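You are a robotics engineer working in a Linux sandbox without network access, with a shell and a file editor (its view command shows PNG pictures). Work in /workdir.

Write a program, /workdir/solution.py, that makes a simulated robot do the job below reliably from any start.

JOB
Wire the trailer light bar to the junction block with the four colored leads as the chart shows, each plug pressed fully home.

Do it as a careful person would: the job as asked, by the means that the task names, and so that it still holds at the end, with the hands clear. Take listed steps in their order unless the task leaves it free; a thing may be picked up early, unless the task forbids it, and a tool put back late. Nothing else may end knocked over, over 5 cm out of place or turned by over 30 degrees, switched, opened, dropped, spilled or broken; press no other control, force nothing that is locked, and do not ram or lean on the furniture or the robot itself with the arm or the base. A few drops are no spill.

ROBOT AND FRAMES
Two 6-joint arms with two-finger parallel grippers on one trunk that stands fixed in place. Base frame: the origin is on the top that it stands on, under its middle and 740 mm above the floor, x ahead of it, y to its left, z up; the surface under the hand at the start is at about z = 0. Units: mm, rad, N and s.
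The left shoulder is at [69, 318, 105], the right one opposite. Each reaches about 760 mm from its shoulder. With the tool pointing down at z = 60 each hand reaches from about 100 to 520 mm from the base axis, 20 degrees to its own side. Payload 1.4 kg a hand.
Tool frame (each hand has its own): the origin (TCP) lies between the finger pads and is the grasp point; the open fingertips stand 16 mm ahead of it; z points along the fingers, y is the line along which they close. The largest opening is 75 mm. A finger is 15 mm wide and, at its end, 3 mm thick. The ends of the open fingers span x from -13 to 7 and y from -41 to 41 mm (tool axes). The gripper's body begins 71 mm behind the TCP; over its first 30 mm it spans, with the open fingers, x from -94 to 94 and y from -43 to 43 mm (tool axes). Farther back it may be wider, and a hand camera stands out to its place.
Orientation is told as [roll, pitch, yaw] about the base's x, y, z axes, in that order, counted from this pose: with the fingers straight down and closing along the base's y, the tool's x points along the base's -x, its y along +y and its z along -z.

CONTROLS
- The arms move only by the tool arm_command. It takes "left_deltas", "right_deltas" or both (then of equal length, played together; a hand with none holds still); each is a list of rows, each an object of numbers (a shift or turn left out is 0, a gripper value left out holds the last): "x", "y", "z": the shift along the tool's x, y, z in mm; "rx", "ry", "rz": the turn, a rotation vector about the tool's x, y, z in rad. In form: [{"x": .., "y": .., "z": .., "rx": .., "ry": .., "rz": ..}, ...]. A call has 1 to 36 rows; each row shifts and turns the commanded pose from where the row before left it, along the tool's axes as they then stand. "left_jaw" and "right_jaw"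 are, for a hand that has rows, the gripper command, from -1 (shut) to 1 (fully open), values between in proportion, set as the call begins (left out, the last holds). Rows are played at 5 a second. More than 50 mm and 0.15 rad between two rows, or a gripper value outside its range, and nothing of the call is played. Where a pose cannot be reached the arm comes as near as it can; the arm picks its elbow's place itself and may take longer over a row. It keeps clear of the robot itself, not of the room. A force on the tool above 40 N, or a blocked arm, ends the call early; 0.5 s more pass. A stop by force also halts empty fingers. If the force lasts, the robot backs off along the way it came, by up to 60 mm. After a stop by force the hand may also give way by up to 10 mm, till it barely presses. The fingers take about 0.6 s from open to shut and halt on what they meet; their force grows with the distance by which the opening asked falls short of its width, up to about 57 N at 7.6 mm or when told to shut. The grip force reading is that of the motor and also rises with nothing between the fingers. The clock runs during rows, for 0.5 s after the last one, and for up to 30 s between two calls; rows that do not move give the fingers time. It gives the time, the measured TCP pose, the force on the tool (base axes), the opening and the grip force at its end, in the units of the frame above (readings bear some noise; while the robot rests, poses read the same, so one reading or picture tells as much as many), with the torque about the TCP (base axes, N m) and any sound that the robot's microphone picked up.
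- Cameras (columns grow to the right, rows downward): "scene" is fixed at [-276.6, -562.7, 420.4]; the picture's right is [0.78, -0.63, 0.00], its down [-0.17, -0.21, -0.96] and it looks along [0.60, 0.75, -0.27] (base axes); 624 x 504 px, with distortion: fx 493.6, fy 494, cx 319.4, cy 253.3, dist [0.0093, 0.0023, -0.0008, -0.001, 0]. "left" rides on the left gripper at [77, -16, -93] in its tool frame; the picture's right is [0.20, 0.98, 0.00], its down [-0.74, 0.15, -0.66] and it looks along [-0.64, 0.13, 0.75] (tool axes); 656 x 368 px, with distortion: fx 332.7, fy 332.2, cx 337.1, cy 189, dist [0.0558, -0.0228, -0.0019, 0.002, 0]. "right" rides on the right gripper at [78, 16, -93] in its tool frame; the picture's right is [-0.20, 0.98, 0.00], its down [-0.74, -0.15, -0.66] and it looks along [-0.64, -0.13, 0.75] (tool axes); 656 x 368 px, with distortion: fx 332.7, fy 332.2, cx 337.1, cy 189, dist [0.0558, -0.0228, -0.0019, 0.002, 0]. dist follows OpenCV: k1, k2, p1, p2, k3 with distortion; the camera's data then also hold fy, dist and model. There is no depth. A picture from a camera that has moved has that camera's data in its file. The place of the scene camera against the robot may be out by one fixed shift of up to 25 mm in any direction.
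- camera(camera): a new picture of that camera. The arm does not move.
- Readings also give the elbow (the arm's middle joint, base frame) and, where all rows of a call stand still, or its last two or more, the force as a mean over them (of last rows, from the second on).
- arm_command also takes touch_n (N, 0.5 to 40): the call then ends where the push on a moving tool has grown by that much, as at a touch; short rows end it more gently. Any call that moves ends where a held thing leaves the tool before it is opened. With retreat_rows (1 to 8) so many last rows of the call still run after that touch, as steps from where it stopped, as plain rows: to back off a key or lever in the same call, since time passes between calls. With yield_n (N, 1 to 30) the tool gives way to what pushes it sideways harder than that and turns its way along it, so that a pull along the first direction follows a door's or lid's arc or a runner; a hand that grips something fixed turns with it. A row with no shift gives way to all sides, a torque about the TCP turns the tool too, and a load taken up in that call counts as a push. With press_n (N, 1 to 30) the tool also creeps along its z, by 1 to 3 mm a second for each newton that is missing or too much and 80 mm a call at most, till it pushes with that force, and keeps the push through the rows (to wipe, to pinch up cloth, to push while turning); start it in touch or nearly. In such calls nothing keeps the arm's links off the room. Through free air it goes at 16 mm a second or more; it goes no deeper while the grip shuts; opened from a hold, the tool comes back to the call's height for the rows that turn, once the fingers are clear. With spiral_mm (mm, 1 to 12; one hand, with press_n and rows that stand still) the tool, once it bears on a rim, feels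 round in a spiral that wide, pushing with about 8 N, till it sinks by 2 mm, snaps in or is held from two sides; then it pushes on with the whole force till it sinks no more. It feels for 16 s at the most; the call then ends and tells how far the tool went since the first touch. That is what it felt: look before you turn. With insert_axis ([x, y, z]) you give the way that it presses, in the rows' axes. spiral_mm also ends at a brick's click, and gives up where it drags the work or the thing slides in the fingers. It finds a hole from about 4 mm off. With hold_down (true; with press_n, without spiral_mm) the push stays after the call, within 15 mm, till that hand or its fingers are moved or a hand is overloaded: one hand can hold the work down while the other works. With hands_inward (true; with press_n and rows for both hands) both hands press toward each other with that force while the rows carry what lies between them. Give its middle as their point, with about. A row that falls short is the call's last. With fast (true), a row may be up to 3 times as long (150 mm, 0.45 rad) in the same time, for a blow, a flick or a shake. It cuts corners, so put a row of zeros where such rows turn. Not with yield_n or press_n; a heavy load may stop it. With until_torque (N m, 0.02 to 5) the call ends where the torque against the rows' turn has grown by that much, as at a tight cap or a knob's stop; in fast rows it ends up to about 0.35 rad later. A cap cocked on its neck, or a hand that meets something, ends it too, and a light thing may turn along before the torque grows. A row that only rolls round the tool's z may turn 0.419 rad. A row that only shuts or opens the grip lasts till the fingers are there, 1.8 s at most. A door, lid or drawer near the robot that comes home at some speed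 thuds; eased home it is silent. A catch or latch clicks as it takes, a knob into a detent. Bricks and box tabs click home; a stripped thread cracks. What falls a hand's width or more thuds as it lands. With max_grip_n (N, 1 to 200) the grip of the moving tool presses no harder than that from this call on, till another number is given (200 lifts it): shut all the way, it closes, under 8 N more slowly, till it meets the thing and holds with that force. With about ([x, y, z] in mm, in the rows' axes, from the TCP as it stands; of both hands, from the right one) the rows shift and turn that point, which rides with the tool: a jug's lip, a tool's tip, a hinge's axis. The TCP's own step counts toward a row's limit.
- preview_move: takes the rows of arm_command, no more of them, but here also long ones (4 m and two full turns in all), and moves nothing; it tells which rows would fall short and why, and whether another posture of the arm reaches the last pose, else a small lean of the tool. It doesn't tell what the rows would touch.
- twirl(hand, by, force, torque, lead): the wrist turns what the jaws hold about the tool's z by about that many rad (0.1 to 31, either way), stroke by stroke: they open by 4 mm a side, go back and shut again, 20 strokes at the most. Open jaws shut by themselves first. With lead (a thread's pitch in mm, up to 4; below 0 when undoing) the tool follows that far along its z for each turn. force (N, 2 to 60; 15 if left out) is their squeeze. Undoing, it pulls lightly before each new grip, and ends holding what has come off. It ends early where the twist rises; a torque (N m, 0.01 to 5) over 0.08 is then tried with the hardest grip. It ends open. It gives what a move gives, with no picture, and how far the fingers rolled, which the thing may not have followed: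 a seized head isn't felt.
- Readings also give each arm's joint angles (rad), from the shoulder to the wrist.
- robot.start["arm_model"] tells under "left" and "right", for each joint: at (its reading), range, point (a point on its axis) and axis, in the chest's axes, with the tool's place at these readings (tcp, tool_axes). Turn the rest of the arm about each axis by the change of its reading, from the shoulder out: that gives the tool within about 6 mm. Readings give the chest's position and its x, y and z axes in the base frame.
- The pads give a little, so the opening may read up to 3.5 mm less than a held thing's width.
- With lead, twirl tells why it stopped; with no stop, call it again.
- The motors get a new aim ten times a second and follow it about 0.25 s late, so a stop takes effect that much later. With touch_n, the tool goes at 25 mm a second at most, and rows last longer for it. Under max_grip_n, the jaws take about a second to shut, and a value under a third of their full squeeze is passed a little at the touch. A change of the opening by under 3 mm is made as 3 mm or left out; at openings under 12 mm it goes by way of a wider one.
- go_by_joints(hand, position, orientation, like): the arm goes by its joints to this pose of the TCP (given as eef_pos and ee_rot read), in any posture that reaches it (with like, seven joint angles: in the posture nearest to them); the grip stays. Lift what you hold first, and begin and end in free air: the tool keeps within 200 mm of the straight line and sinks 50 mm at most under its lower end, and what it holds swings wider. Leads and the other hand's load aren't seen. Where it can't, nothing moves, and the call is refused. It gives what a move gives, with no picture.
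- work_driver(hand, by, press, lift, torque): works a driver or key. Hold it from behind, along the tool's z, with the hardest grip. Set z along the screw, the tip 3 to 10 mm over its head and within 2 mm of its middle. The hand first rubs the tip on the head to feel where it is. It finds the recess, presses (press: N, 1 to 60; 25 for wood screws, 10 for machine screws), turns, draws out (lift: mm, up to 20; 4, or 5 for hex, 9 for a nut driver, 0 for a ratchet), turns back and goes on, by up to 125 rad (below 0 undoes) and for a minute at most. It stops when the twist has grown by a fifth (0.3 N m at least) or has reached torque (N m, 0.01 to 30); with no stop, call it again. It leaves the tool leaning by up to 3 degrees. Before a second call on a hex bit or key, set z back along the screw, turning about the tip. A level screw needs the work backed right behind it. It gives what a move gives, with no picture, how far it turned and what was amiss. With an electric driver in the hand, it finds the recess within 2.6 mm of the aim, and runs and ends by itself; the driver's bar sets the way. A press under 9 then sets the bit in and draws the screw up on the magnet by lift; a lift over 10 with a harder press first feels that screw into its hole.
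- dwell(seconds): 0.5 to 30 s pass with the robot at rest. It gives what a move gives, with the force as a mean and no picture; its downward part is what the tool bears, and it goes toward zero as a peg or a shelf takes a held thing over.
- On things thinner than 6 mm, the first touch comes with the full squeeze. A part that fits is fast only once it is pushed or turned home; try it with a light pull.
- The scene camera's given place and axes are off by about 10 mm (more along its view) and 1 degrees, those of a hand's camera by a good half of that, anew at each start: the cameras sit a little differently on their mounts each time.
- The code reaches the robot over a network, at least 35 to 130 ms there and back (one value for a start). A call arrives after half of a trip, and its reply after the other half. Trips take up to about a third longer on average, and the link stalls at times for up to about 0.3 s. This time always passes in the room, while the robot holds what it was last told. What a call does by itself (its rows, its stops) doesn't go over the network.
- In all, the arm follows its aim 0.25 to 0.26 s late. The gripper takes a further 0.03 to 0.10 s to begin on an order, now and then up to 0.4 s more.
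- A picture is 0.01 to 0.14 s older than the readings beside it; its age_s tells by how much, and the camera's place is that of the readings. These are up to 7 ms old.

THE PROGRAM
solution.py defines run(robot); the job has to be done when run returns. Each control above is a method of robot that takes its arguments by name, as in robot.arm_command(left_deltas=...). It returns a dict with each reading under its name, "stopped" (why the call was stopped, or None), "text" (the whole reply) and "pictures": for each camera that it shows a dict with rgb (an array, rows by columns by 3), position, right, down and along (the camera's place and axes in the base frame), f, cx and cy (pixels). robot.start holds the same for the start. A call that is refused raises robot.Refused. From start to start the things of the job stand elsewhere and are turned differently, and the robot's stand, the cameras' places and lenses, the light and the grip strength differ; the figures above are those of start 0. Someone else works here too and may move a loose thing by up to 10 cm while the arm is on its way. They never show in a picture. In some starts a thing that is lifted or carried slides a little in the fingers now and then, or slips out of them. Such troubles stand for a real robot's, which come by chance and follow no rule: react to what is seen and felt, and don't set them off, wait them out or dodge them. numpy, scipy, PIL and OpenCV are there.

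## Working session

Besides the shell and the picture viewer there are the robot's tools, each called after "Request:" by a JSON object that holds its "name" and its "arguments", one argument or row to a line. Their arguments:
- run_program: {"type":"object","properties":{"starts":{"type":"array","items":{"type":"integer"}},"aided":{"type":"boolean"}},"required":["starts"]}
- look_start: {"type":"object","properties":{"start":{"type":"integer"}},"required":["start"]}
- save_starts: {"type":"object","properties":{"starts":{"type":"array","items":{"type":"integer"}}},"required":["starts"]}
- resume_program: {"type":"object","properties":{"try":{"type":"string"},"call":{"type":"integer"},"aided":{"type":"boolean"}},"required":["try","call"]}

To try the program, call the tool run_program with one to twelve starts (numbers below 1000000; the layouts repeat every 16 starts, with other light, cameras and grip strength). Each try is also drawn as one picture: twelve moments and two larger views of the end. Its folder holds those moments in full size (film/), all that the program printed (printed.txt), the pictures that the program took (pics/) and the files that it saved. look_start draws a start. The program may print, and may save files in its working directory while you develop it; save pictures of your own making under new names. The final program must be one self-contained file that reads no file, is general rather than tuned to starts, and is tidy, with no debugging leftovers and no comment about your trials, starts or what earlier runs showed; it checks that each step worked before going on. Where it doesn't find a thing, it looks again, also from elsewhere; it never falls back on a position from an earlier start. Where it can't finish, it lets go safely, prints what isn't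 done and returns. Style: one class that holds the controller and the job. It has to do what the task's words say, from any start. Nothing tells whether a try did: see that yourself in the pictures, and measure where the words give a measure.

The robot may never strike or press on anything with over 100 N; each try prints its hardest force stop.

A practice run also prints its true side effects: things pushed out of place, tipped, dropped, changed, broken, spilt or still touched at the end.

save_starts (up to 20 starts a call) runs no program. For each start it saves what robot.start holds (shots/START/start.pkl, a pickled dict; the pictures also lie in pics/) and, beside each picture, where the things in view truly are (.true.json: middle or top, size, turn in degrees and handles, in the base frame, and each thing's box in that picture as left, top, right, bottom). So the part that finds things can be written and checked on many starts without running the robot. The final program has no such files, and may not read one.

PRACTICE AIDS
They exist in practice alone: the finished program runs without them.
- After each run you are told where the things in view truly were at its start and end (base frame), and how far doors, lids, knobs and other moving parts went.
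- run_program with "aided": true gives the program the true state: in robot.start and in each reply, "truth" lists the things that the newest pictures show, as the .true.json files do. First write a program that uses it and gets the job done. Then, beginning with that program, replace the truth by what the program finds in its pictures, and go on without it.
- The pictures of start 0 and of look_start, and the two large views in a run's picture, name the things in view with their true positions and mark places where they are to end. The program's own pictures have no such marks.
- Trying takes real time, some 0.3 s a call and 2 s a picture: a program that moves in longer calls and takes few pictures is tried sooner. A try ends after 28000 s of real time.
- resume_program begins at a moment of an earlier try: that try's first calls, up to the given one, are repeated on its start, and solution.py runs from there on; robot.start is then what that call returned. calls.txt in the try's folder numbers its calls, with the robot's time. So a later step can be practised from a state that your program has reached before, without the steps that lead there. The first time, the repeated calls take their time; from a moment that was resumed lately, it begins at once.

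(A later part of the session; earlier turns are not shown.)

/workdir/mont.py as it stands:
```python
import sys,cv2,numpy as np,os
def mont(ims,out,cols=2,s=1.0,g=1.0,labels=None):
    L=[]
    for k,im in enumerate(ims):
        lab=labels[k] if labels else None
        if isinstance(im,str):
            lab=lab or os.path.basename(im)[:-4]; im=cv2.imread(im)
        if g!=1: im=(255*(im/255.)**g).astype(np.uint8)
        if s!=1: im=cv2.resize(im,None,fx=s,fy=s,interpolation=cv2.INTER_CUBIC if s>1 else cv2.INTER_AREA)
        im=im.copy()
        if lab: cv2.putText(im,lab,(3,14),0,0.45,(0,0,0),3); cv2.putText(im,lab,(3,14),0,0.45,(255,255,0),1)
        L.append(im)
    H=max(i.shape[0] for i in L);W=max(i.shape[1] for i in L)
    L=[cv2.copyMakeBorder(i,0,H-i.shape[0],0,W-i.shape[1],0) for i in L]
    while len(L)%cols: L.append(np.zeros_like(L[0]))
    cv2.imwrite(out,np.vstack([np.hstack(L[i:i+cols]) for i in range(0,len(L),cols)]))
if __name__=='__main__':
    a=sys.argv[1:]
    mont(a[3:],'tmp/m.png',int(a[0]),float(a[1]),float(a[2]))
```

Request:
{"name": "run_program", "arguments": {
  "starts": [16,17,18,19,20,21,22,23],
  "aided": true
}}

```text
start 16: the program ran to its end; ended at 26 s after 18 calls; force stops 0; side effects: none; picture: runs/012_start16/film.png
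truly, at the start (base frame, mm): white lamp lead middle [232.0, 11.0, 3.0]; white bullet plug middle [145.0, 112.0, 7.0], turned -167.0 degrees; white bullet plug middle [181.0, 134.0, 7.0], turned 55.0 degrees; brown lamp lead middle [98.0, 521.0, 3.0]; yellow lamp lead middle [272.0, 593.0, 3.0]; yellow bullet plug middle [257.0, 461.0, 7.0], turned 129.0 degrees; yellow bullet plug middle [298.0, 463.0, 7.0], turned 156.0 degrees; green lamp lead middle [304.0, 3.0, 6.0]; green bullet plug middle [256.0, 124.0, 7.0], turned -158.0 degrees; green bullet plug middle [297.0, 134.0, 7.0], turned 143.0 degrees
truly, at the end (base frame, mm): white lamp lead middle [232.0, 11.0, 3.0]; white bullet plug middle [145.0, 112.0, 7.0], turned -167.0 degrees; white bullet plug middle [181.0, 134.0, 7.0], turned 55.0 degrees; brown lamp lead middle [98.0, 521.0, 3.0]; yellow lamp lead middle [272.0, 593.0, 3.0]; yellow bullet plug middle [257.0, 461.0, 7.0], turned 129.0 degrees; yellow bullet plug middle [298.0, 463.0, 7.0], turned 156.0 degrees; green lamp lead middle [304.0, 3.0, 6.0]; green bullet plug middle [256.0, 124.0, 7.0], turned -158.0 degrees; green bullet plug middle [297.0, 134.0, 7.0], turned 143.0 degrees; light bar chart middle [587.0, 366.0, 133.0], turned -90.0 degrees

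start 17: the program ran to its end; ended at 26 s after 18 calls; force stops 0; side effects: none; picture: runs/012_start17/film.png
truly, at the start (base frame, mm): white lamp lead middle [191.0, -41.0, 4.0]; white bullet plug middle [145.0, 84.0, 7.0], turned 14.0 degrees; white bullet plug middle [187.0, 91.0, 7.0], turned 18.0 degrees; brown lamp lead middle [132.0, 559.0, 3.0]; brown bullet plug middle [186.0, 438.0, 7.0], turned -176.0 degrees; brown bullet plug middle [221.0, 461.0, 7.0], turned 75.0 degrees; yellow lamp lead middle [287.0, 560.0, 3.0]; yellow bullet plug middle [264.0, 429.0, 7.0], turned 126.0 degrees; yellow bullet plug middle [306.0, 429.0, 7.0], turned 152.0 degrees; green lamp lead middle [258.0, -29.0, 3.0]
truly, at the end (base frame, mm): white lamp lead middle [191.0, -41.0, 4.0]; white bullet plug middle [145.0, 84.0, 7.0], turned 14.0 degrees; white bullet plug middle [187.0, 91.0, 7.0], turned 18.0 degrees; brown lamp lead middle [132.0, 559.0, 3.0]; brown bullet plug middle [186.0, 438.0, 7.0], turned -176.0 degrees; brown bullet plug middle [221.0, 461.0, 7.0], turned 75.0 degrees; yellow lamp lead middle [287.0, 560.0, 3.0]; yellow bullet plug middle [264.0, 429.0, 7.0], turned 126.0 degrees; yellow bullet plug middle [306.0, 429.0, 7.0], turned 152.0 degrees; green lamp lead middle [258.0, -29.0, 3.0]; green bullet plug middle [270.0, 103.0, 7.0], turned 140.0 degrees; light bar chart middle [596.0, 253.0, 133.0], turned -91.0 degrees

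start 18: the program ran to its end; ended at 27 s after 18 calls; force stops 0; side effects: none; picture: runs/012_start18/film.png
truly, at the start (base frame, mm): white lamp lead middle [119.0, -33.0, 3.0]; white bullet plug middle [174.0, 88.0, 7.0], turned 128.0 degrees; white bullet plug middle [209.0, 65.0, 7.0], turned -3.0 degrees; brown lamp lead middle [144.0, 520.0, 3.0]; brown bullet plug middle [211.0, 406.0, 7.0], turned 63.0 degrees; yellow lamp lead middle [307.0, 572.0, 3.0]; yellow bullet plug middle [275.0, 446.0, 7.0], turned 90.0 degrees; yellow bullet plug middle [316.0, 438.0, 7.0], turned 94.0 degrees; green lamp lead middle [305.0, -40.0, 3.0]; green bullet plug middle [261.0, 85.0, 7.0], turned 172.0 degrees; green bullet plug middle [302.0, 93.0, 7.0], turned 42.0 degrees
truly, at the end (base frame, mm): white lamp lead middle [119.0, -33.0, 3.0]; white bullet plug middle [174.0, 88.0, 7.0], turned 128.0 degrees; white bullet plug middle [209.0, 65.0, 7.0], turned -3.0 degrees; brown lamp lead middle [144.0, 520.0, 3.0]; brown bullet plug middle [211.0, 406.0, 7.0], turned 63.0 degrees; yellow lamp lead middle [307.0, 572.0, 3.0]; yellow bullet plug middle [275.0, 446.0, 7.0], turned 90.0 degrees; yellow bullet plug middle [316.0, 438.0, 7.0], turned 94.0 degrees; green lamp lead middle [305.0, -40.0, 3.0]; green bullet plug middle [261.0, 85.0, 7.0], turned 172.0 degrees; green bullet plug middle [302.0, 93.0, 7.0], turned 42.0 degrees; light bar chart middle [577.0, 272.0, 133.0], turned -91.0 degrees

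start 19: the program ran to its end; ended at 24 s after 18 calls; force stops 0; side effects: none; picture: runs/012_start19/film.png
truly, at the start (base frame, mm): white lamp lead middle [221.0, -33.0, 3.0]; white bullet plug middle [184.0, 94.0, 7.0], turned -19.0 degrees; brown lamp lead middle [198.0, 581.0, 3.0]; brown bullet plug middle [125.0, 471.0, 7.0], turned 127.0 degrees; brown bullet plug middle [163.0, 453.0, 7.0], turned 18.0 degrees; yellow lamp lead middle [300.0, 572.0, 3.0]; yellow bullet plug middle [263.0, 445.0, 7.0], turned 120.0 degrees; yellow bullet plug middle [305.0, 439.0, 7.0], turned 146.0 degrees; green lamp lead middle [306.0, -49.0, 15.0]; green bullet plug middle [286.0, 78.0, 7.0], turned -170.0 degrees; green bullet plug middle [314.0, 82.0, 7.0], turned 178.0 degrees; light bar chart middle [583.0, 305.0, 133.0], turned -96.0 degrees
truly, at the end (base frame, mm): white lamp lead middle [221.0, -33.0, 3.0]; white bullet plug middle [147.0, 77.0, 7.0], turned 98.0 degrees; white bullet plug middle [184.0, 94.0, 7.0], turned -19.0 degrees; brown lamp lead middle [198.0, 581.0, 3.0]; brown bullet plug middle [125.0, 471.0, 7.0], turned 127.0 degrees; brown bullet plug middle [163.0, 453.0, 7.0], turned 18.0 degrees; yellow lamp lead middle [300.0, 572.0, 3.0]; yellow bullet plug middle [263.0, 445.0, 7.0], turned 120.0 degrees; yellow bullet plug middle [305.0, 439.0, 7.0], turned 146.0 degrees; green lamp lead middle [306.0, -49.0, 15.0]; green bullet plug middle [286.0, 78.0, 7.0], turned -170.0 degrees; green bullet plug middle [314.0, 82.0, 7.0], turned 178.0 degrees; light bar chart middle [583.0, 305.0, 133.0], turned -96.0 degrees

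start 20: the program ran to its end; ended at 27 s after 18 calls; force stops 0; side effects: none; picture: runs/012_start20/film.png
truly, at the start (base frame, mm): white lamp lead middle [166.0, 38.0, 3.0]; white bullet plug middle [141.0, 168.0, 7.0], turned 164.0 degrees; white bullet plug middle [183.0, 169.0, 7.0], turned 33.0 degrees; brown lamp lead middle [249.0, 545.0, 3.0]; brown bullet plug middle [173.0, 441.0, 7.0], turned 173.0 degrees; brown bullet plug middle [207.0, 416.0, 7.0], turned 135.0 degrees; yellow lamp lead middle [309.0, 556.0, 4.0]; yellow bullet plug middle [292.0, 423.0, 7.0], turned -1.0 degrees; yellow bullet plug middle [335.0, 427.0, 7.0], turned 5.0 degrees; green lamp lead middle [313.0, -14.0, 3.0]; green bullet plug middle [290.0, 113.0, 7.0], turned 121.0 degrees; green bullet plug middle [332.0, 119.0, 7.0], turned 70.0 degrees
truly, at the end (base frame, mm): white lamp lead middle [166.0, 38.0, 3.0]; white bullet plug middle [141.0, 168.0, 7.0], turned 164.0 degrees; white bullet plug middle [183.0, 169.0, 7.0], turned 33.0 degrees; brown lamp lead middle [249.0, 545.0, 3.0]; brown bullet plug middle [173.0, 441.0, 7.0], turned 173.0 degrees; brown bullet plug middle [207.0, 416.0, 7.0], turned 135.0 degrees; yellow lamp lead middle [309.0, 556.0, 4.0]; yellow bullet plug middle [335.0, 427.0, 7.0], turned 5.0 degrees; green lamp lead middle [313.0, -14.0, 3.0]; green bullet plug middle [290.0, 113.0, 7.0], turned 121.0 degrees; green bullet plug middle [332.0, 119.0, 7.0], turned 70.0 degrees; light bar chart middle [573.0, 323.0, 133.0], turned -92.0 degrees

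start 21: the program ran to its end; ended at 25 s after 18 calls; force stops 0; side effects: none; picture: runs/012_start21/film.png
truly, at the start (base frame, mm): white lamp lead middle [120.0, 7.0, 3.0]; white bullet plug middle [157.0, 134.0, 7.0], turned 24.0 degrees; brown lamp lead middle [96.0, 572.0, 3.0]; brown bullet plug middle [99.0, 439.0, 7.0], turned 161.0 degrees; brown bullet plug middle [141.0, 447.0, 7.0], turned 53.0 degrees; yellow lamp lead middle [300.0, 553.0, 3.0]; yellow bullet plug middle [276.0, 423.0, 7.0], turned 125.0 degrees; yellow bullet plug middle [318.0, 422.0, 7.0], turned 152.0 degrees; green lamp lead middle [265.0, -27.0, 3.0]; green bullet plug middle [284.0, 104.0, 7.0], turned 144.0 degrees; green bullet plug middle [324.0, 91.0, 7.0], turned 13.0 degrees; light bar chart middle [583.0, 257.0, 133.0], turned -94.0 degrees
truly, at the end (base frame, mm): white lamp lead middle [120.0, 7.0, 3.0]; white bullet plug middle [116.0, 139.0, 7.0], turned 154.0 degrees; white bullet plug middle [157.0, 134.0, 7.0], turned 24.0 degrees; brown lamp lead middle [96.0, 572.0, 3.0]; brown bullet plug middle [99.0, 439.0, 7.0], turned 161.0 degrees; brown bullet plug middle [141.0, 447.0, 7.0], turned 53.0 degrees; yellow lamp lead middle [300.0, 553.0, 3.0]; yellow bullet plug middle [276.0, 423.0, 7.0], turned 125.0 degrees; yellow bullet plug middle [318.0, 422.0, 7.0], turned 152.0 degrees; green lamp lead middle [265.0, -27.0, 3.0]; green bullet plug middle [284.0, 104.0, 7.0], turned 144.0 degrees; green bullet plug middle [324.0, 91.0, 7.0], turned 13.0 degrees; light bar chart middle [583.0, 257.0, 133.0], turned -94.0 degrees

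start 22: the program ran to its end; ended at 27 s after 18 calls; force stops 0; side effects: none; picture: runs/012_start22/film.png
truly, at the start (base frame, mm): white lamp lead middle [257.0, -48.0, 3.0]; white bullet plug middle [180.0, 57.0, 7.0], turned -149.0 degrees; white bullet plug middle [218.0, 80.0, 7.0], turned -174.0 degrees; brown lamp lead middle [176.0, 601.0, 3.0]; brown bullet plug middle [173.0, 468.0, 7.0], turned 159.0 degrees; brown bullet plug middle [214.0, 474.0, 7.0], turned 50.0 degrees; yellow lamp lead middle [303.0, 593.0, 3.0]; yellow bullet plug middle [267.0, 465.0, 7.0], turned 120.0 degrees; yellow bullet plug middle [309.0, 460.0, 7.0], turned 147.0 degrees; green lamp lead middle [259.0, -77.0, 4.0]; green bullet plug middle [252.0, 56.0, 7.0], turned -95.0 degrees; green bullet plug middle [296.0, 51.0, 7.0], turned -129.0 degrees
truly, at the end (base frame, mm): white lamp lead middle [257.0, -48.0, 3.0]; white bullet plug middle [180.0, 57.0, 7.0], turned -149.0 degrees; white bullet plug middle [218.0, 80.0, 7.0], turned -174.0 degrees; brown lamp lead middle [176.0, 601.0, 3.0]; yellow bullet plug middle [309.0, 460.0, 7.0], turned 147.0 degrees; green lamp lead middle [259.0, -77.0, 4.0]; green bullet plug middle [252.0, 56.0, 7.0], turned -95.0 degrees; green bullet plug middle [296.0, 51.0, 7.0], turned -129.0 degrees; light bar chart middle [588.0, 281.0, 133.0], turned -92.0 degrees

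start 23: the program ran to its end; ended at 27 s after 18 calls; force stops 0; side effects: none; picture: runs/012_start23/film.png
truly, at the start (base frame, mm): white lamp lead middle [171.0, -7.0, 3.0]; white bullet plug middle [173.0, 126.0, 7.0], turned 152.0 degrees; white bullet plug middle [214.0, 119.0, 7.0], turned 21.0 degrees; brown lamp lead middle [144.0, 557.0, 3.0]; brown bullet plug middle [152.0, 425.0, 7.0], turned 37.0 degrees; yellow lamp lead middle [210.0, 555.0, 3.0]; yellow bullet plug middle [196.0, 424.0, 7.0], turned 130.0 degrees; yellow bullet plug middle [238.0, 426.0, 7.0], turned 156.0 degrees; green lamp lead middle [312.0, -43.0, 3.0]; green bullet plug middle [277.0, 82.0, 7.0], turned 123.0 degrees; green bullet plug middle [318.0, 92.0, 7.0], turned 81.0 degrees
truly, at the end (base frame, mm): white lamp lead middle [171.0, -7.0, 3.0]; white bullet plug middle [173.0, 126.0, 7.0], turned 152.0 degrees; white bullet plug middle [214.0, 119.0, 7.0], turned 21.0 degrees; brown bullet plug middle [152.0, 425.0, 7.0], turned 37.0 degrees; yellow lamp lead middle [210.0, 555.0, 3.0]; yellow bullet plug middle [196.0, 424.0, 7.0], turned 130.0 degrees; yellow bullet plug middle [238.0, 426.0, 7.0], turned 156.0 degrees; green lamp lead middle [312.0, -43.0, 3.0]; green bullet plug middle [277.0, 82.0, 7.0], turned 123.0 degrees; green bullet plug middle [318.0, 92.0, 7.0], turned 81.0 degrees; light bar chart middle [578.0, 323.0, 133.0], turned -91.0 degrees
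```

```bash
cd /workdir && cat runs/012_start16/log.txt | cut -c1-200; python mont.py 3 1 1 $(ls runs/012_start16/pics/*_left.png | tail -9)
```

```text
   . 23 travel<run t 5.2 p [246.1 220.3 212.6] lag [  4.  -5.   7.  10. -10.   6.] F [1.2, 0.8, 1.6] o 75.0 0.1 
  LOOK 0 run
   . 7 travel<run t 7.3 p [313.4 360.2 177.3] lag [ -3.  14. -12.   8. -13.  -3.] F [-1.7, -2.4, -1.7] o 30.2 0.1 
  LOOK 1 run
   . 5 travel<run t 9.1 p [240.9 415.1 159.9] lag [ -5. -14.  10.   5.   6.  10.] F [0.8, 0.3, 0.9] o 75.0 0.1 
  LOOK 2 run
   . 13 travel<run t 12.4 p [244.6 212.  110.2] lag [  4. -11.  16. -11.  10.   2.] F [1.0, 0.3, -0.1] o 30.2 0.2 
  LOOK 3 run
   . 12 travel<run t 15.5 p [357.3 241.2 130.5] lag [ -5.   9. -10.  -5.  -7.  -5.] F [-2.2, 0.5, -0.7] o 75.0 0.1 
  LOOK 4 run
   . 11 travel<run t 18.3 p [234.7 281.1 108.6] lag [-2. -9.  9. -4. -6. -5.] F [0.9, -0.2, 1.4] o 30.2 0.1 
  LOOK 5 run
   . 8 travel<run t 20.6 p [289.1 193.5 166.2] lag [  9.   7. -10.   6.  10.   7.] F [-2.6, 2.5, -1.7] o 75.0 0.1 
  LOOK 6 run
   . 7 travel<run t 22.6 p [177.7 122.7 161.2] lag [ 8. -8.  9.  8.  9.  6.] F [1.3, 0.0, 1.3] o 30.0 0.0 
  LOOK 7 run
   . 14 travel<run t 26.1 p [216.4 334.2 178.7] lag [-13.  -8.   8.  -4. -13.  -7.] F [1.3, -1.4, 1.9] o 74.7 0.1 
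  LOOK 8 run
real time 20 calls 9 band [8.118 8.871 9.464 8.673 9.25  7.52 ]
```

View /workdir/tmp/m.png

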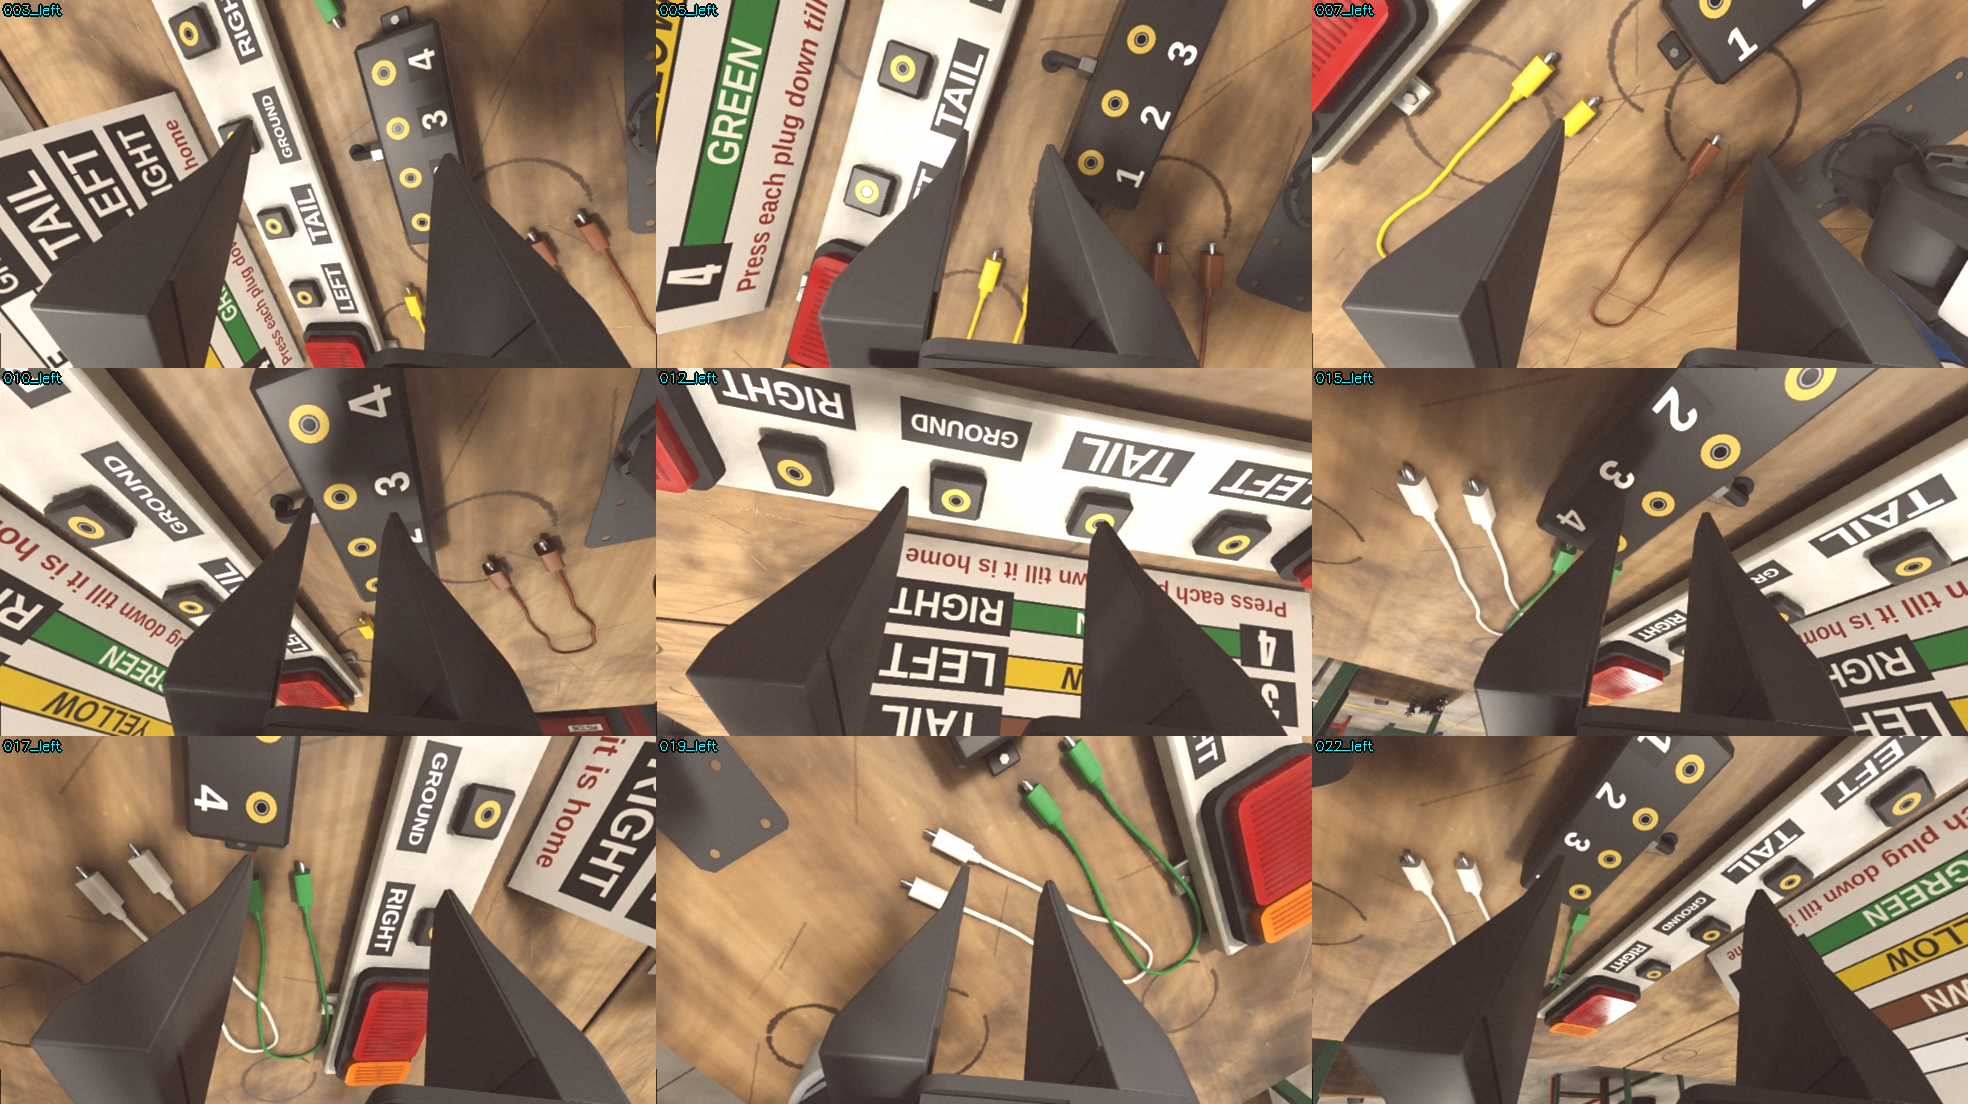

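Request:
{"name": "run_program", "arguments": {
  "starts": [24,25,26,27,28,29,30,31],
  "aided": true
}}

```text
start 24: the program ran to its end; ended at 27 s after 18 calls; force stops 0; side effects: none; picture: runs/013_start24/film.png
truly, at the start (base frame, mm): white lamp lead middle [188.0, 39.0, 4.0]; white bullet plug middle [115.0, 152.0, 7.0], turned 55.0 degrees; white bullet plug middle [155.0, 165.0, 7.0], turned 42.0 degrees; brown lamp lead middle [226.0, 568.0, 3.0]; brown bullet plug middle [171.0, 448.0, 7.0], turned 135.0 degrees; brown bullet plug middle [211.0, 436.0, 7.0], turned 27.0 degrees; yellow lamp lead middle [321.0, 575.0, 3.0]; yellow bullet plug middle [268.0, 461.0, 7.0], turned 53.0 degrees; yellow bullet plug middle [305.0, 440.0, 7.0], turned 96.0 degrees; green lamp lead middle [255.0, 24.0, 3.0]; green bullet plug middle [292.0, 152.0, 7.0], turned 40.0 degrees; green bullet plug middle [329.0, 134.0, 7.0], turned 144.0 degrees
truly, at the end (base frame, mm): white lamp lead middle [188.0, 39.0, 4.0]; white bullet plug middle [115.0, 152.0, 7.0], turned 55.0 degrees; white bullet plug middle [155.0, 165.0, 7.0], turned 42.0 degrees; brown lamp lead middle [226.0, 568.0, 3.0]; brown bullet plug middle [171.0, 448.0, 7.0], turned 135.0 degrees; brown bullet plug middle [211.0, 436.0, 7.0], turned 27.0 degrees; yellow lamp lead middle [321.0, 575.0, 3.0]; yellow bullet plug middle [268.0, 461.0, 7.0], turned 53.0 degrees; yellow bullet plug middle [305.0, 440.0, 7.0], turned 96.0 degrees; green lamp lead middle [255.0, 24.0, 3.0]; green bullet plug middle [292.0, 152.0, 7.0], turned 40.0 degrees; green bullet plug middle [329.0, 134.0, 7.0], turned 144.0 degrees; light bar chart middle [603.0, 380.0, 133.0],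 turned -90.0 degrees

start 25: the program ran to its end; ended at 24 s after 18 calls; force stops 0; side effects: none; picture: runs/013_start25/film.png
truly, at the start (base frame, mm): white lamp lead middle [168.0, -25.0, 5.0]; white bullet plug middle [95.0, 92.0, 7.0], turned -163.0 degrees; white bullet plug middle [134.0, 95.0, 7.0], turned -137.0 degrees; brown lamp lead middle [224.0, 547.0, 3.0]; brown bullet plug middle [186.0, 417.0, 7.0], turned 73.0 degrees; brown bullet plug middle [214.0, 420.0, 7.0], turned -138.0 degrees; yellow lamp lead middle [271.0, 528.0, 3.0]; yellow bullet plug middle [290.0, 391.0, 7.0], turned -173.0 degrees; yellow bullet plug middle [327.0, 416.0, 7.0], turned -169.0 degrees; green lamp lead middle [193.0, -48.0, 3.0]; green bullet plug middle [218.0, 86.0, 7.0], turned 130.0 degrees; light bar chart middle [586.0, 347.0, 133.0], turned -92.0 degrees
truly, at the end (base frame, mm): white lamp lead middle [168.0, -25.0, 5.0]; white bullet plug middle [95.0, 92.0, 7.0], turned -163.0 degrees; white bullet plug middle [134.0, 95.0, 7.0], turned -137.0 degrees; brown lamp lead middle [224.0, 547.0, 3.0]; brown bullet plug middle [186.0, 417.0, 7.0], turned 73.0 degrees; brown bullet plug middle [214.0, 420.0, 7.0], turned -138.0 degrees; yellow lamp lead middle [271.0, 528.0, 3.0]; yellow bullet plug middle [290.0, 391.0, 7.0], turned -173.0 degrees; yellow bullet plug middle [327.0, 416.0, 7.0], turned -169.0 degrees; green lamp lead middle [193.0, -48.0, 3.0]; green bullet plug middle [218.0, 86.0, 7.0], turned 130.0 degrees; light bar chart middle [586.0, 347.0, 133.0], turned -92.0 degrees

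start 26: the program ran to its end; ended at 24 s after 18 calls; force stops 0; side effects: none; picture: runs/013_start26/film.png
truly, at the start (base frame, mm): white lamp lead middle [71.0, -76.0, 3.0]; white bullet plug middle [136.0, 40.0, 7.0], turned 123.0 degrees; white bullet plug middle [169.0, 13.0, 7.0], turned -8.0 degrees; brown lamp lead middle [196.0, 535.0, 3.0]; brown bullet plug middle [151.0, 410.0, 7.0], turned 140.0 degrees; brown bullet plug middle [192.0, 402.0, 7.0], turned 32.0 degrees; yellow lamp lead middle [325.0, 502.0, 3.0]; yellow bullet plug middle [297.0, 393.0, 7.0], turned -15.0 degrees; yellow bullet plug middle [331.0, 369.0, 7.0], turned 120.0 degrees; green lamp lead middle [311.0, -78.0, 3.0]; green bullet plug middle [284.0, 52.0, 7.0], turned 165.0 degrees; green bullet plug middle [326.0, 54.0, 7.0], turned 34.0 degrees; light bar chart middle [554.0, 221.0, 133.0], turned -89.0 degrees
truly, at the end (base frame, mm): white lamp lead middle [71.0, -76.0, 3.0]; white bullet plug middle [136.0, 40.0, 7.0], turned 123.0 degrees; white bullet plug middle [169.0, 13.0, 7.0], turned -8.0 degrees; brown lamp lead middle [196.0, 535.0, 3.0]; brown bullet plug middle [151.0, 410.0, 7.0], turned 140.0 degrees; brown bullet plug middle [192.0, 402.0, 7.0], turned 32.0 degrees; yellow lamp lead middle [325.0, 502.0, 3.0]; yellow bullet plug middle [297.0, 393.0, 7.0], turned -15.0 degrees; yellow bullet plug middle [331.0, 369.0, 7.0], turned 120.0 degrees; green lamp lead middle [311.0, -78.0, 3.0]; green bullet plug middle [284.0, 52.0, 7.0], turned 165.0 degrees; green bullet plug middle [326.0, 54.0, 7.0], turned 34.0 degrees; light bar chart middle [554.0, 221.0, 133.0], turned -89.0 degrees

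start 27: the program ran to its end; ended at 27 s after 18 calls; force stops 0; side effects: none; picture: runs/013_start27/film.png
truly, at the start (base frame, mm): white lamp lead middle [133.0, -25.0, 3.0]; brown lamp lead middle [167.0, 485.0, 3.0]; brown bullet plug middle [117.0, 362.0, 7.0], turned -79.0 degrees; brown bullet plug middle [158.0, 352.0, 7.0], turned 40.0 degrees; yellow lamp lead middle [245.0, 547.0, 3.0]; yellow bullet plug middle [258.0, 414.0, 7.0], turned 71.0 degrees; yellow bullet plug middle [298.0, 426.0, 7.0], turned -168.0 degrees; green lamp lead middle [311.0, -58.0, 3.0]; green bullet plug middle [295.0, 58.0, 7.0], turned 173.0 degrees; green bullet plug middle [333.0, 75.0, 7.0], turned 31.0 degrees
truly, at the end (base frame, mm): white lamp lead middle [133.0, -25.0, 3.0]; white bullet plug middle [142.0, 107.0, 7.0], turned 149.0 degrees; white bullet plug middle [183.0, 98.0, 7.0], turned 18.0 degrees; brown lamp lead middle [167.0, 485.0, 3.0]; brown bullet plug middle [117.0, 362.0, 7.0], turned -79.0 degrees; brown bullet plug middle [158.0, 352.0, 7.0], turned 40.0 degrees; yellow lamp lead middle [245.0, 547.0, 3.0]; yellow bullet plug middle [258.0, 414.0, 7.0], turned 71.0 degrees; yellow bullet plug middle [298.0, 426.0, 7.0], turned -168.0 degrees; green lamp lead middle [311.0, -58.0, 3.0]; green bullet plug middle [295.0, 58.0, 7.0], turned 173.0 degrees; green bullet plug middle [333.0, 75.0, 7.0], turned 31.0 degrees; light bar chart middle [583.0, 253.0, 133.0], turned -87.0 degrees

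start 28: the program ran to its end; ended at 27 s after 18 calls; force stops 0; side effects: none; picture: runs/013_start28/film.png
truly, at the start (base frame, mm): white lamp lead middle [188.0, 25.0, 3.0]; white bullet plug middle [125.0, 141.0, 7.0], turned -179.0 degrees; white bullet plug middle [165.0, 155.0, 7.0], turned 50.0 degrees; brown lamp lead middle [207.0, 509.0, 3.0]; brown bullet plug middle [136.0, 397.0, 7.0], turned 127.0 degrees; brown bullet plug middle [174.0, 380.0, 7.0], turned 19.0 degrees; yellow lamp lead middle [293.0, 541.0, 3.0]; yellow bullet plug middle [275.0, 410.0, 7.0], turned 128.0 degrees; yellow bullet plug middle [317.0, 411.0, 7.0], turned 155.0 degrees; green lamp lead middle [304.0, -65.0, 3.0]; green bullet plug middle [285.0, 64.0, 7.0], turned 115.0 degrees; green bullet plug middle [327.0, 68.0, 7.0], turned 73.0 degrees
truly, at the end (base frame, mm): white lamp lead middle [188.0, 25.0, 3.0]; white bullet plug middle [125.0, 141.0, 7.0], turned -179.0 degrees; white bullet plug middle [165.0, 155.0, 7.0], turned 50.0 degrees; brown lamp lead middle [207.0, 509.0, 3.0]; brown bullet plug middle [136.0, 397.0, 7.0], turned 127.0 degrees; brown bullet plug middle [174.0, 380.0, 7.0], turned 19.0 degrees; yellow lamp lead middle [293.0, 541.0, 3.0]; yellow bullet plug middle [317.0, 411.0, 7.0], turned 155.0 degrees; green lamp lead middle [304.0, -65.0, 3.0]; green bullet plug middle [285.0, 64.0, 7.0], turned 115.0 degrees; green bullet plug middle [327.0, 68.0, 7.0], turned 73.0 degrees; light bar chart middle [600.0, 261.0, 133.0], turned -91.0 degrees

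start 29: the program ran to its end; ended at 26 s after 18 calls; force stops 0; side effects: none; picture: runs/013_start29/film.png
truly, at the start (base frame, mm): white lamp lead middle [150.0, -72.0, 3.0]; white bullet plug middle [182.0, 56.0, 7.0], turned 139.0 degrees; white bullet plug middle [221.0, 40.0, 7.0], turned 8.0 degrees; brown lamp lead middle [161.0, 597.0, 3.0]; brown bullet plug middle [210.0, 474.0, 7.0], turned 55.0 degrees; yellow lamp lead middle [308.0, 584.0, 3.0]; yellow bullet plug middle [290.0, 458.0, 7.0], turned 85.0 degrees; yellow bullet plug middle [332.0, 451.0, 7.0], turned 130.0 degrees; green lamp lead middle [321.0, -13.0, 3.0]; green bullet plug middle [297.0, 106.0, 7.0], turned 160.0 degrees; green bullet plug middle [336.0, 122.0, 7.0], turned 59.0 degrees
truly, at the end (base frame, mm): white lamp lead middle [150.0, -72.0, 3.0]; white bullet plug middle [182.0, 56.0, 7.0], turned 139.0 degrees; white bullet plug middle [221.0, 40.0, 7.0], turned 8.0 degrees; brown lamp lead middle [161.0, 597.0, 3.0]; brown bullet plug middle [210.0, 474.0, 7.0], turned 55.0 degrees; yellow lamp lead middle [308.0, 584.0, 3.0]; yellow bullet plug middle [332.0, 451.0, 7.0], turned 130.0 degrees; green lamp lead middle [321.0, -13.0, 3.0]; green bullet plug middle [297.0, 106.0, 7.0], turned 160.0 degrees; green bullet plug middle [336.0, 122.0, 7.0], turned 59.0 degrees; light bar chart middle [593.0, 220.0, 133.0], turned -90.0 degrees

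start 30: the program ran to its end; ended at 25 s after 18 calls; force stops 0; side effects: none; picture: runs/013_start30/film.png
truly, at the start (base frame, mm): white lamp lead middle [131.0, -27.0, 3.0]; white bullet plug middle [128.0, 105.0, 7.0], turned 154.0 degrees; white bullet plug middle [170.0, 100.0, 7.0], turned 23.0 degrees; brown lamp lead middle [80.0, 524.0, 3.0]; brown bullet plug middle [140.0, 406.0, 7.0], turned -173.0 degrees; brown bullet plug middle [174.0, 430.0, 7.0], turned 79.0 degrees; yellow lamp lead middle [255.0, 521.0, 3.0]; yellow bullet plug middle [259.0, 389.0, 7.0], turned 138.0 degrees; yellow bullet plug middle [301.0, 397.0, 7.0], turned 165.0 degrees; green lamp lead middle [298.0, -58.0, 3.0]; green bullet plug middle [230.0, 56.0, 7.0], turned -176.0 degrees; green bullet plug middle [269.0, 71.0, 7.0], turned 53.0 degrees; light bar chart middle [592.0, 188.0, 133.0], turned -91.0 degrees
truly, at the end (base frame, mm): white lamp lead middle [131.0, -27.0, 3.0]; white bullet plug middle [128.0, 105.0, 7.0], turned 154.0 degrees; white bullet plug middle [170.0, 100.0, 7.0], turned 23.0 degrees; brown lamp lead middle [80.0, 524.0, 3.0]; brown bullet plug middle [140.0, 406.0, 7.0], turned -173.0 degrees; brown bullet plug middle [174.0, 430.0, 7.0], turned 79.0 degrees; yellow lamp lead middle [255.0, 521.0, 3.0]; yellow bullet plug middle [259.0, 389.0, 7.0], turned 138.0 degrees; yellow bullet plug middle [301.0, 397.0, 7.0], turned 165.0 degrees; green lamp lead middle [298.0, -58.0, 3.0]; green bullet plug middle [230.0, 56.0, 7.0], turned -176.0 degrees; green bullet plug middle [269.0, 71.0, 7.0], turned 53.0 degrees; light bar chart middle [592.0, 188.0, 133.0], turned -91.0 degrees

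start 31: the program ran to its end; ended at 27 s after 18 calls; force stops 0; side effects: none; picture: runs/013_start31/film.png
truly, at the start (base frame, mm): white lamp lead middle [174.0, 0.0, 3.0]; white bullet plug middle [86.0, 99.0, 7.0], turned -165.0 degrees; white bullet plug middle [121.0, 122.0, 7.0], turned 64.0 degrees; brown lamp lead middle [116.0, 546.0, 3.0]; brown bullet plug middle [65.0, 424.0, 7.0], turned 137.0 degrees; yellow lamp lead middle [330.0, 602.0, 3.0]; yellow bullet plug middle [252.0, 495.0, 7.0], turned 100.0 degrees; yellow bullet plug middle [289.0, 476.0, 7.0], turned 127.0 degrees; green lamp lead middle [301.0, -68.0, 3.0]; green bullet plug middle [296.0, 64.0, 7.0], turned 155.0 degrees; green bullet plug middle [337.0, 59.0, 7.0], turned 24.0 degrees
truly, at the end (base frame, mm): white lamp lead middle [174.0, 0.0, 3.0]; white bullet plug middle [86.0, 99.0, 7.0], turned -165.0 degrees; white bullet plug middle [121.0, 122.0, 7.0], turned 64.0 degrees; brown lamp lead middle [116.0, 546.0, 3.0]; brown bullet plug middle [65.0, 424.0, 7.0], turned 137.0 degrees; yellow lamp lead middle [330.0, 602.0, 3.0]; yellow bullet plug middle [252.0, 495.0, 7.0], turned 100.0 degrees; yellow bullet plug middle [289.0, 476.0, 7.0], turned 127.0 degrees; green lamp lead middle [301.0, -68.0, 3.0]; green bullet plug middle [296.0, 64.0, 7.0], turned 155.0 degrees; green bullet plug middle [337.0, 59.0, 7.0], turned 24.0 degrees; light bar chart middle [595.0, 338.0, 133.0], turned -86.0 degrees
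```

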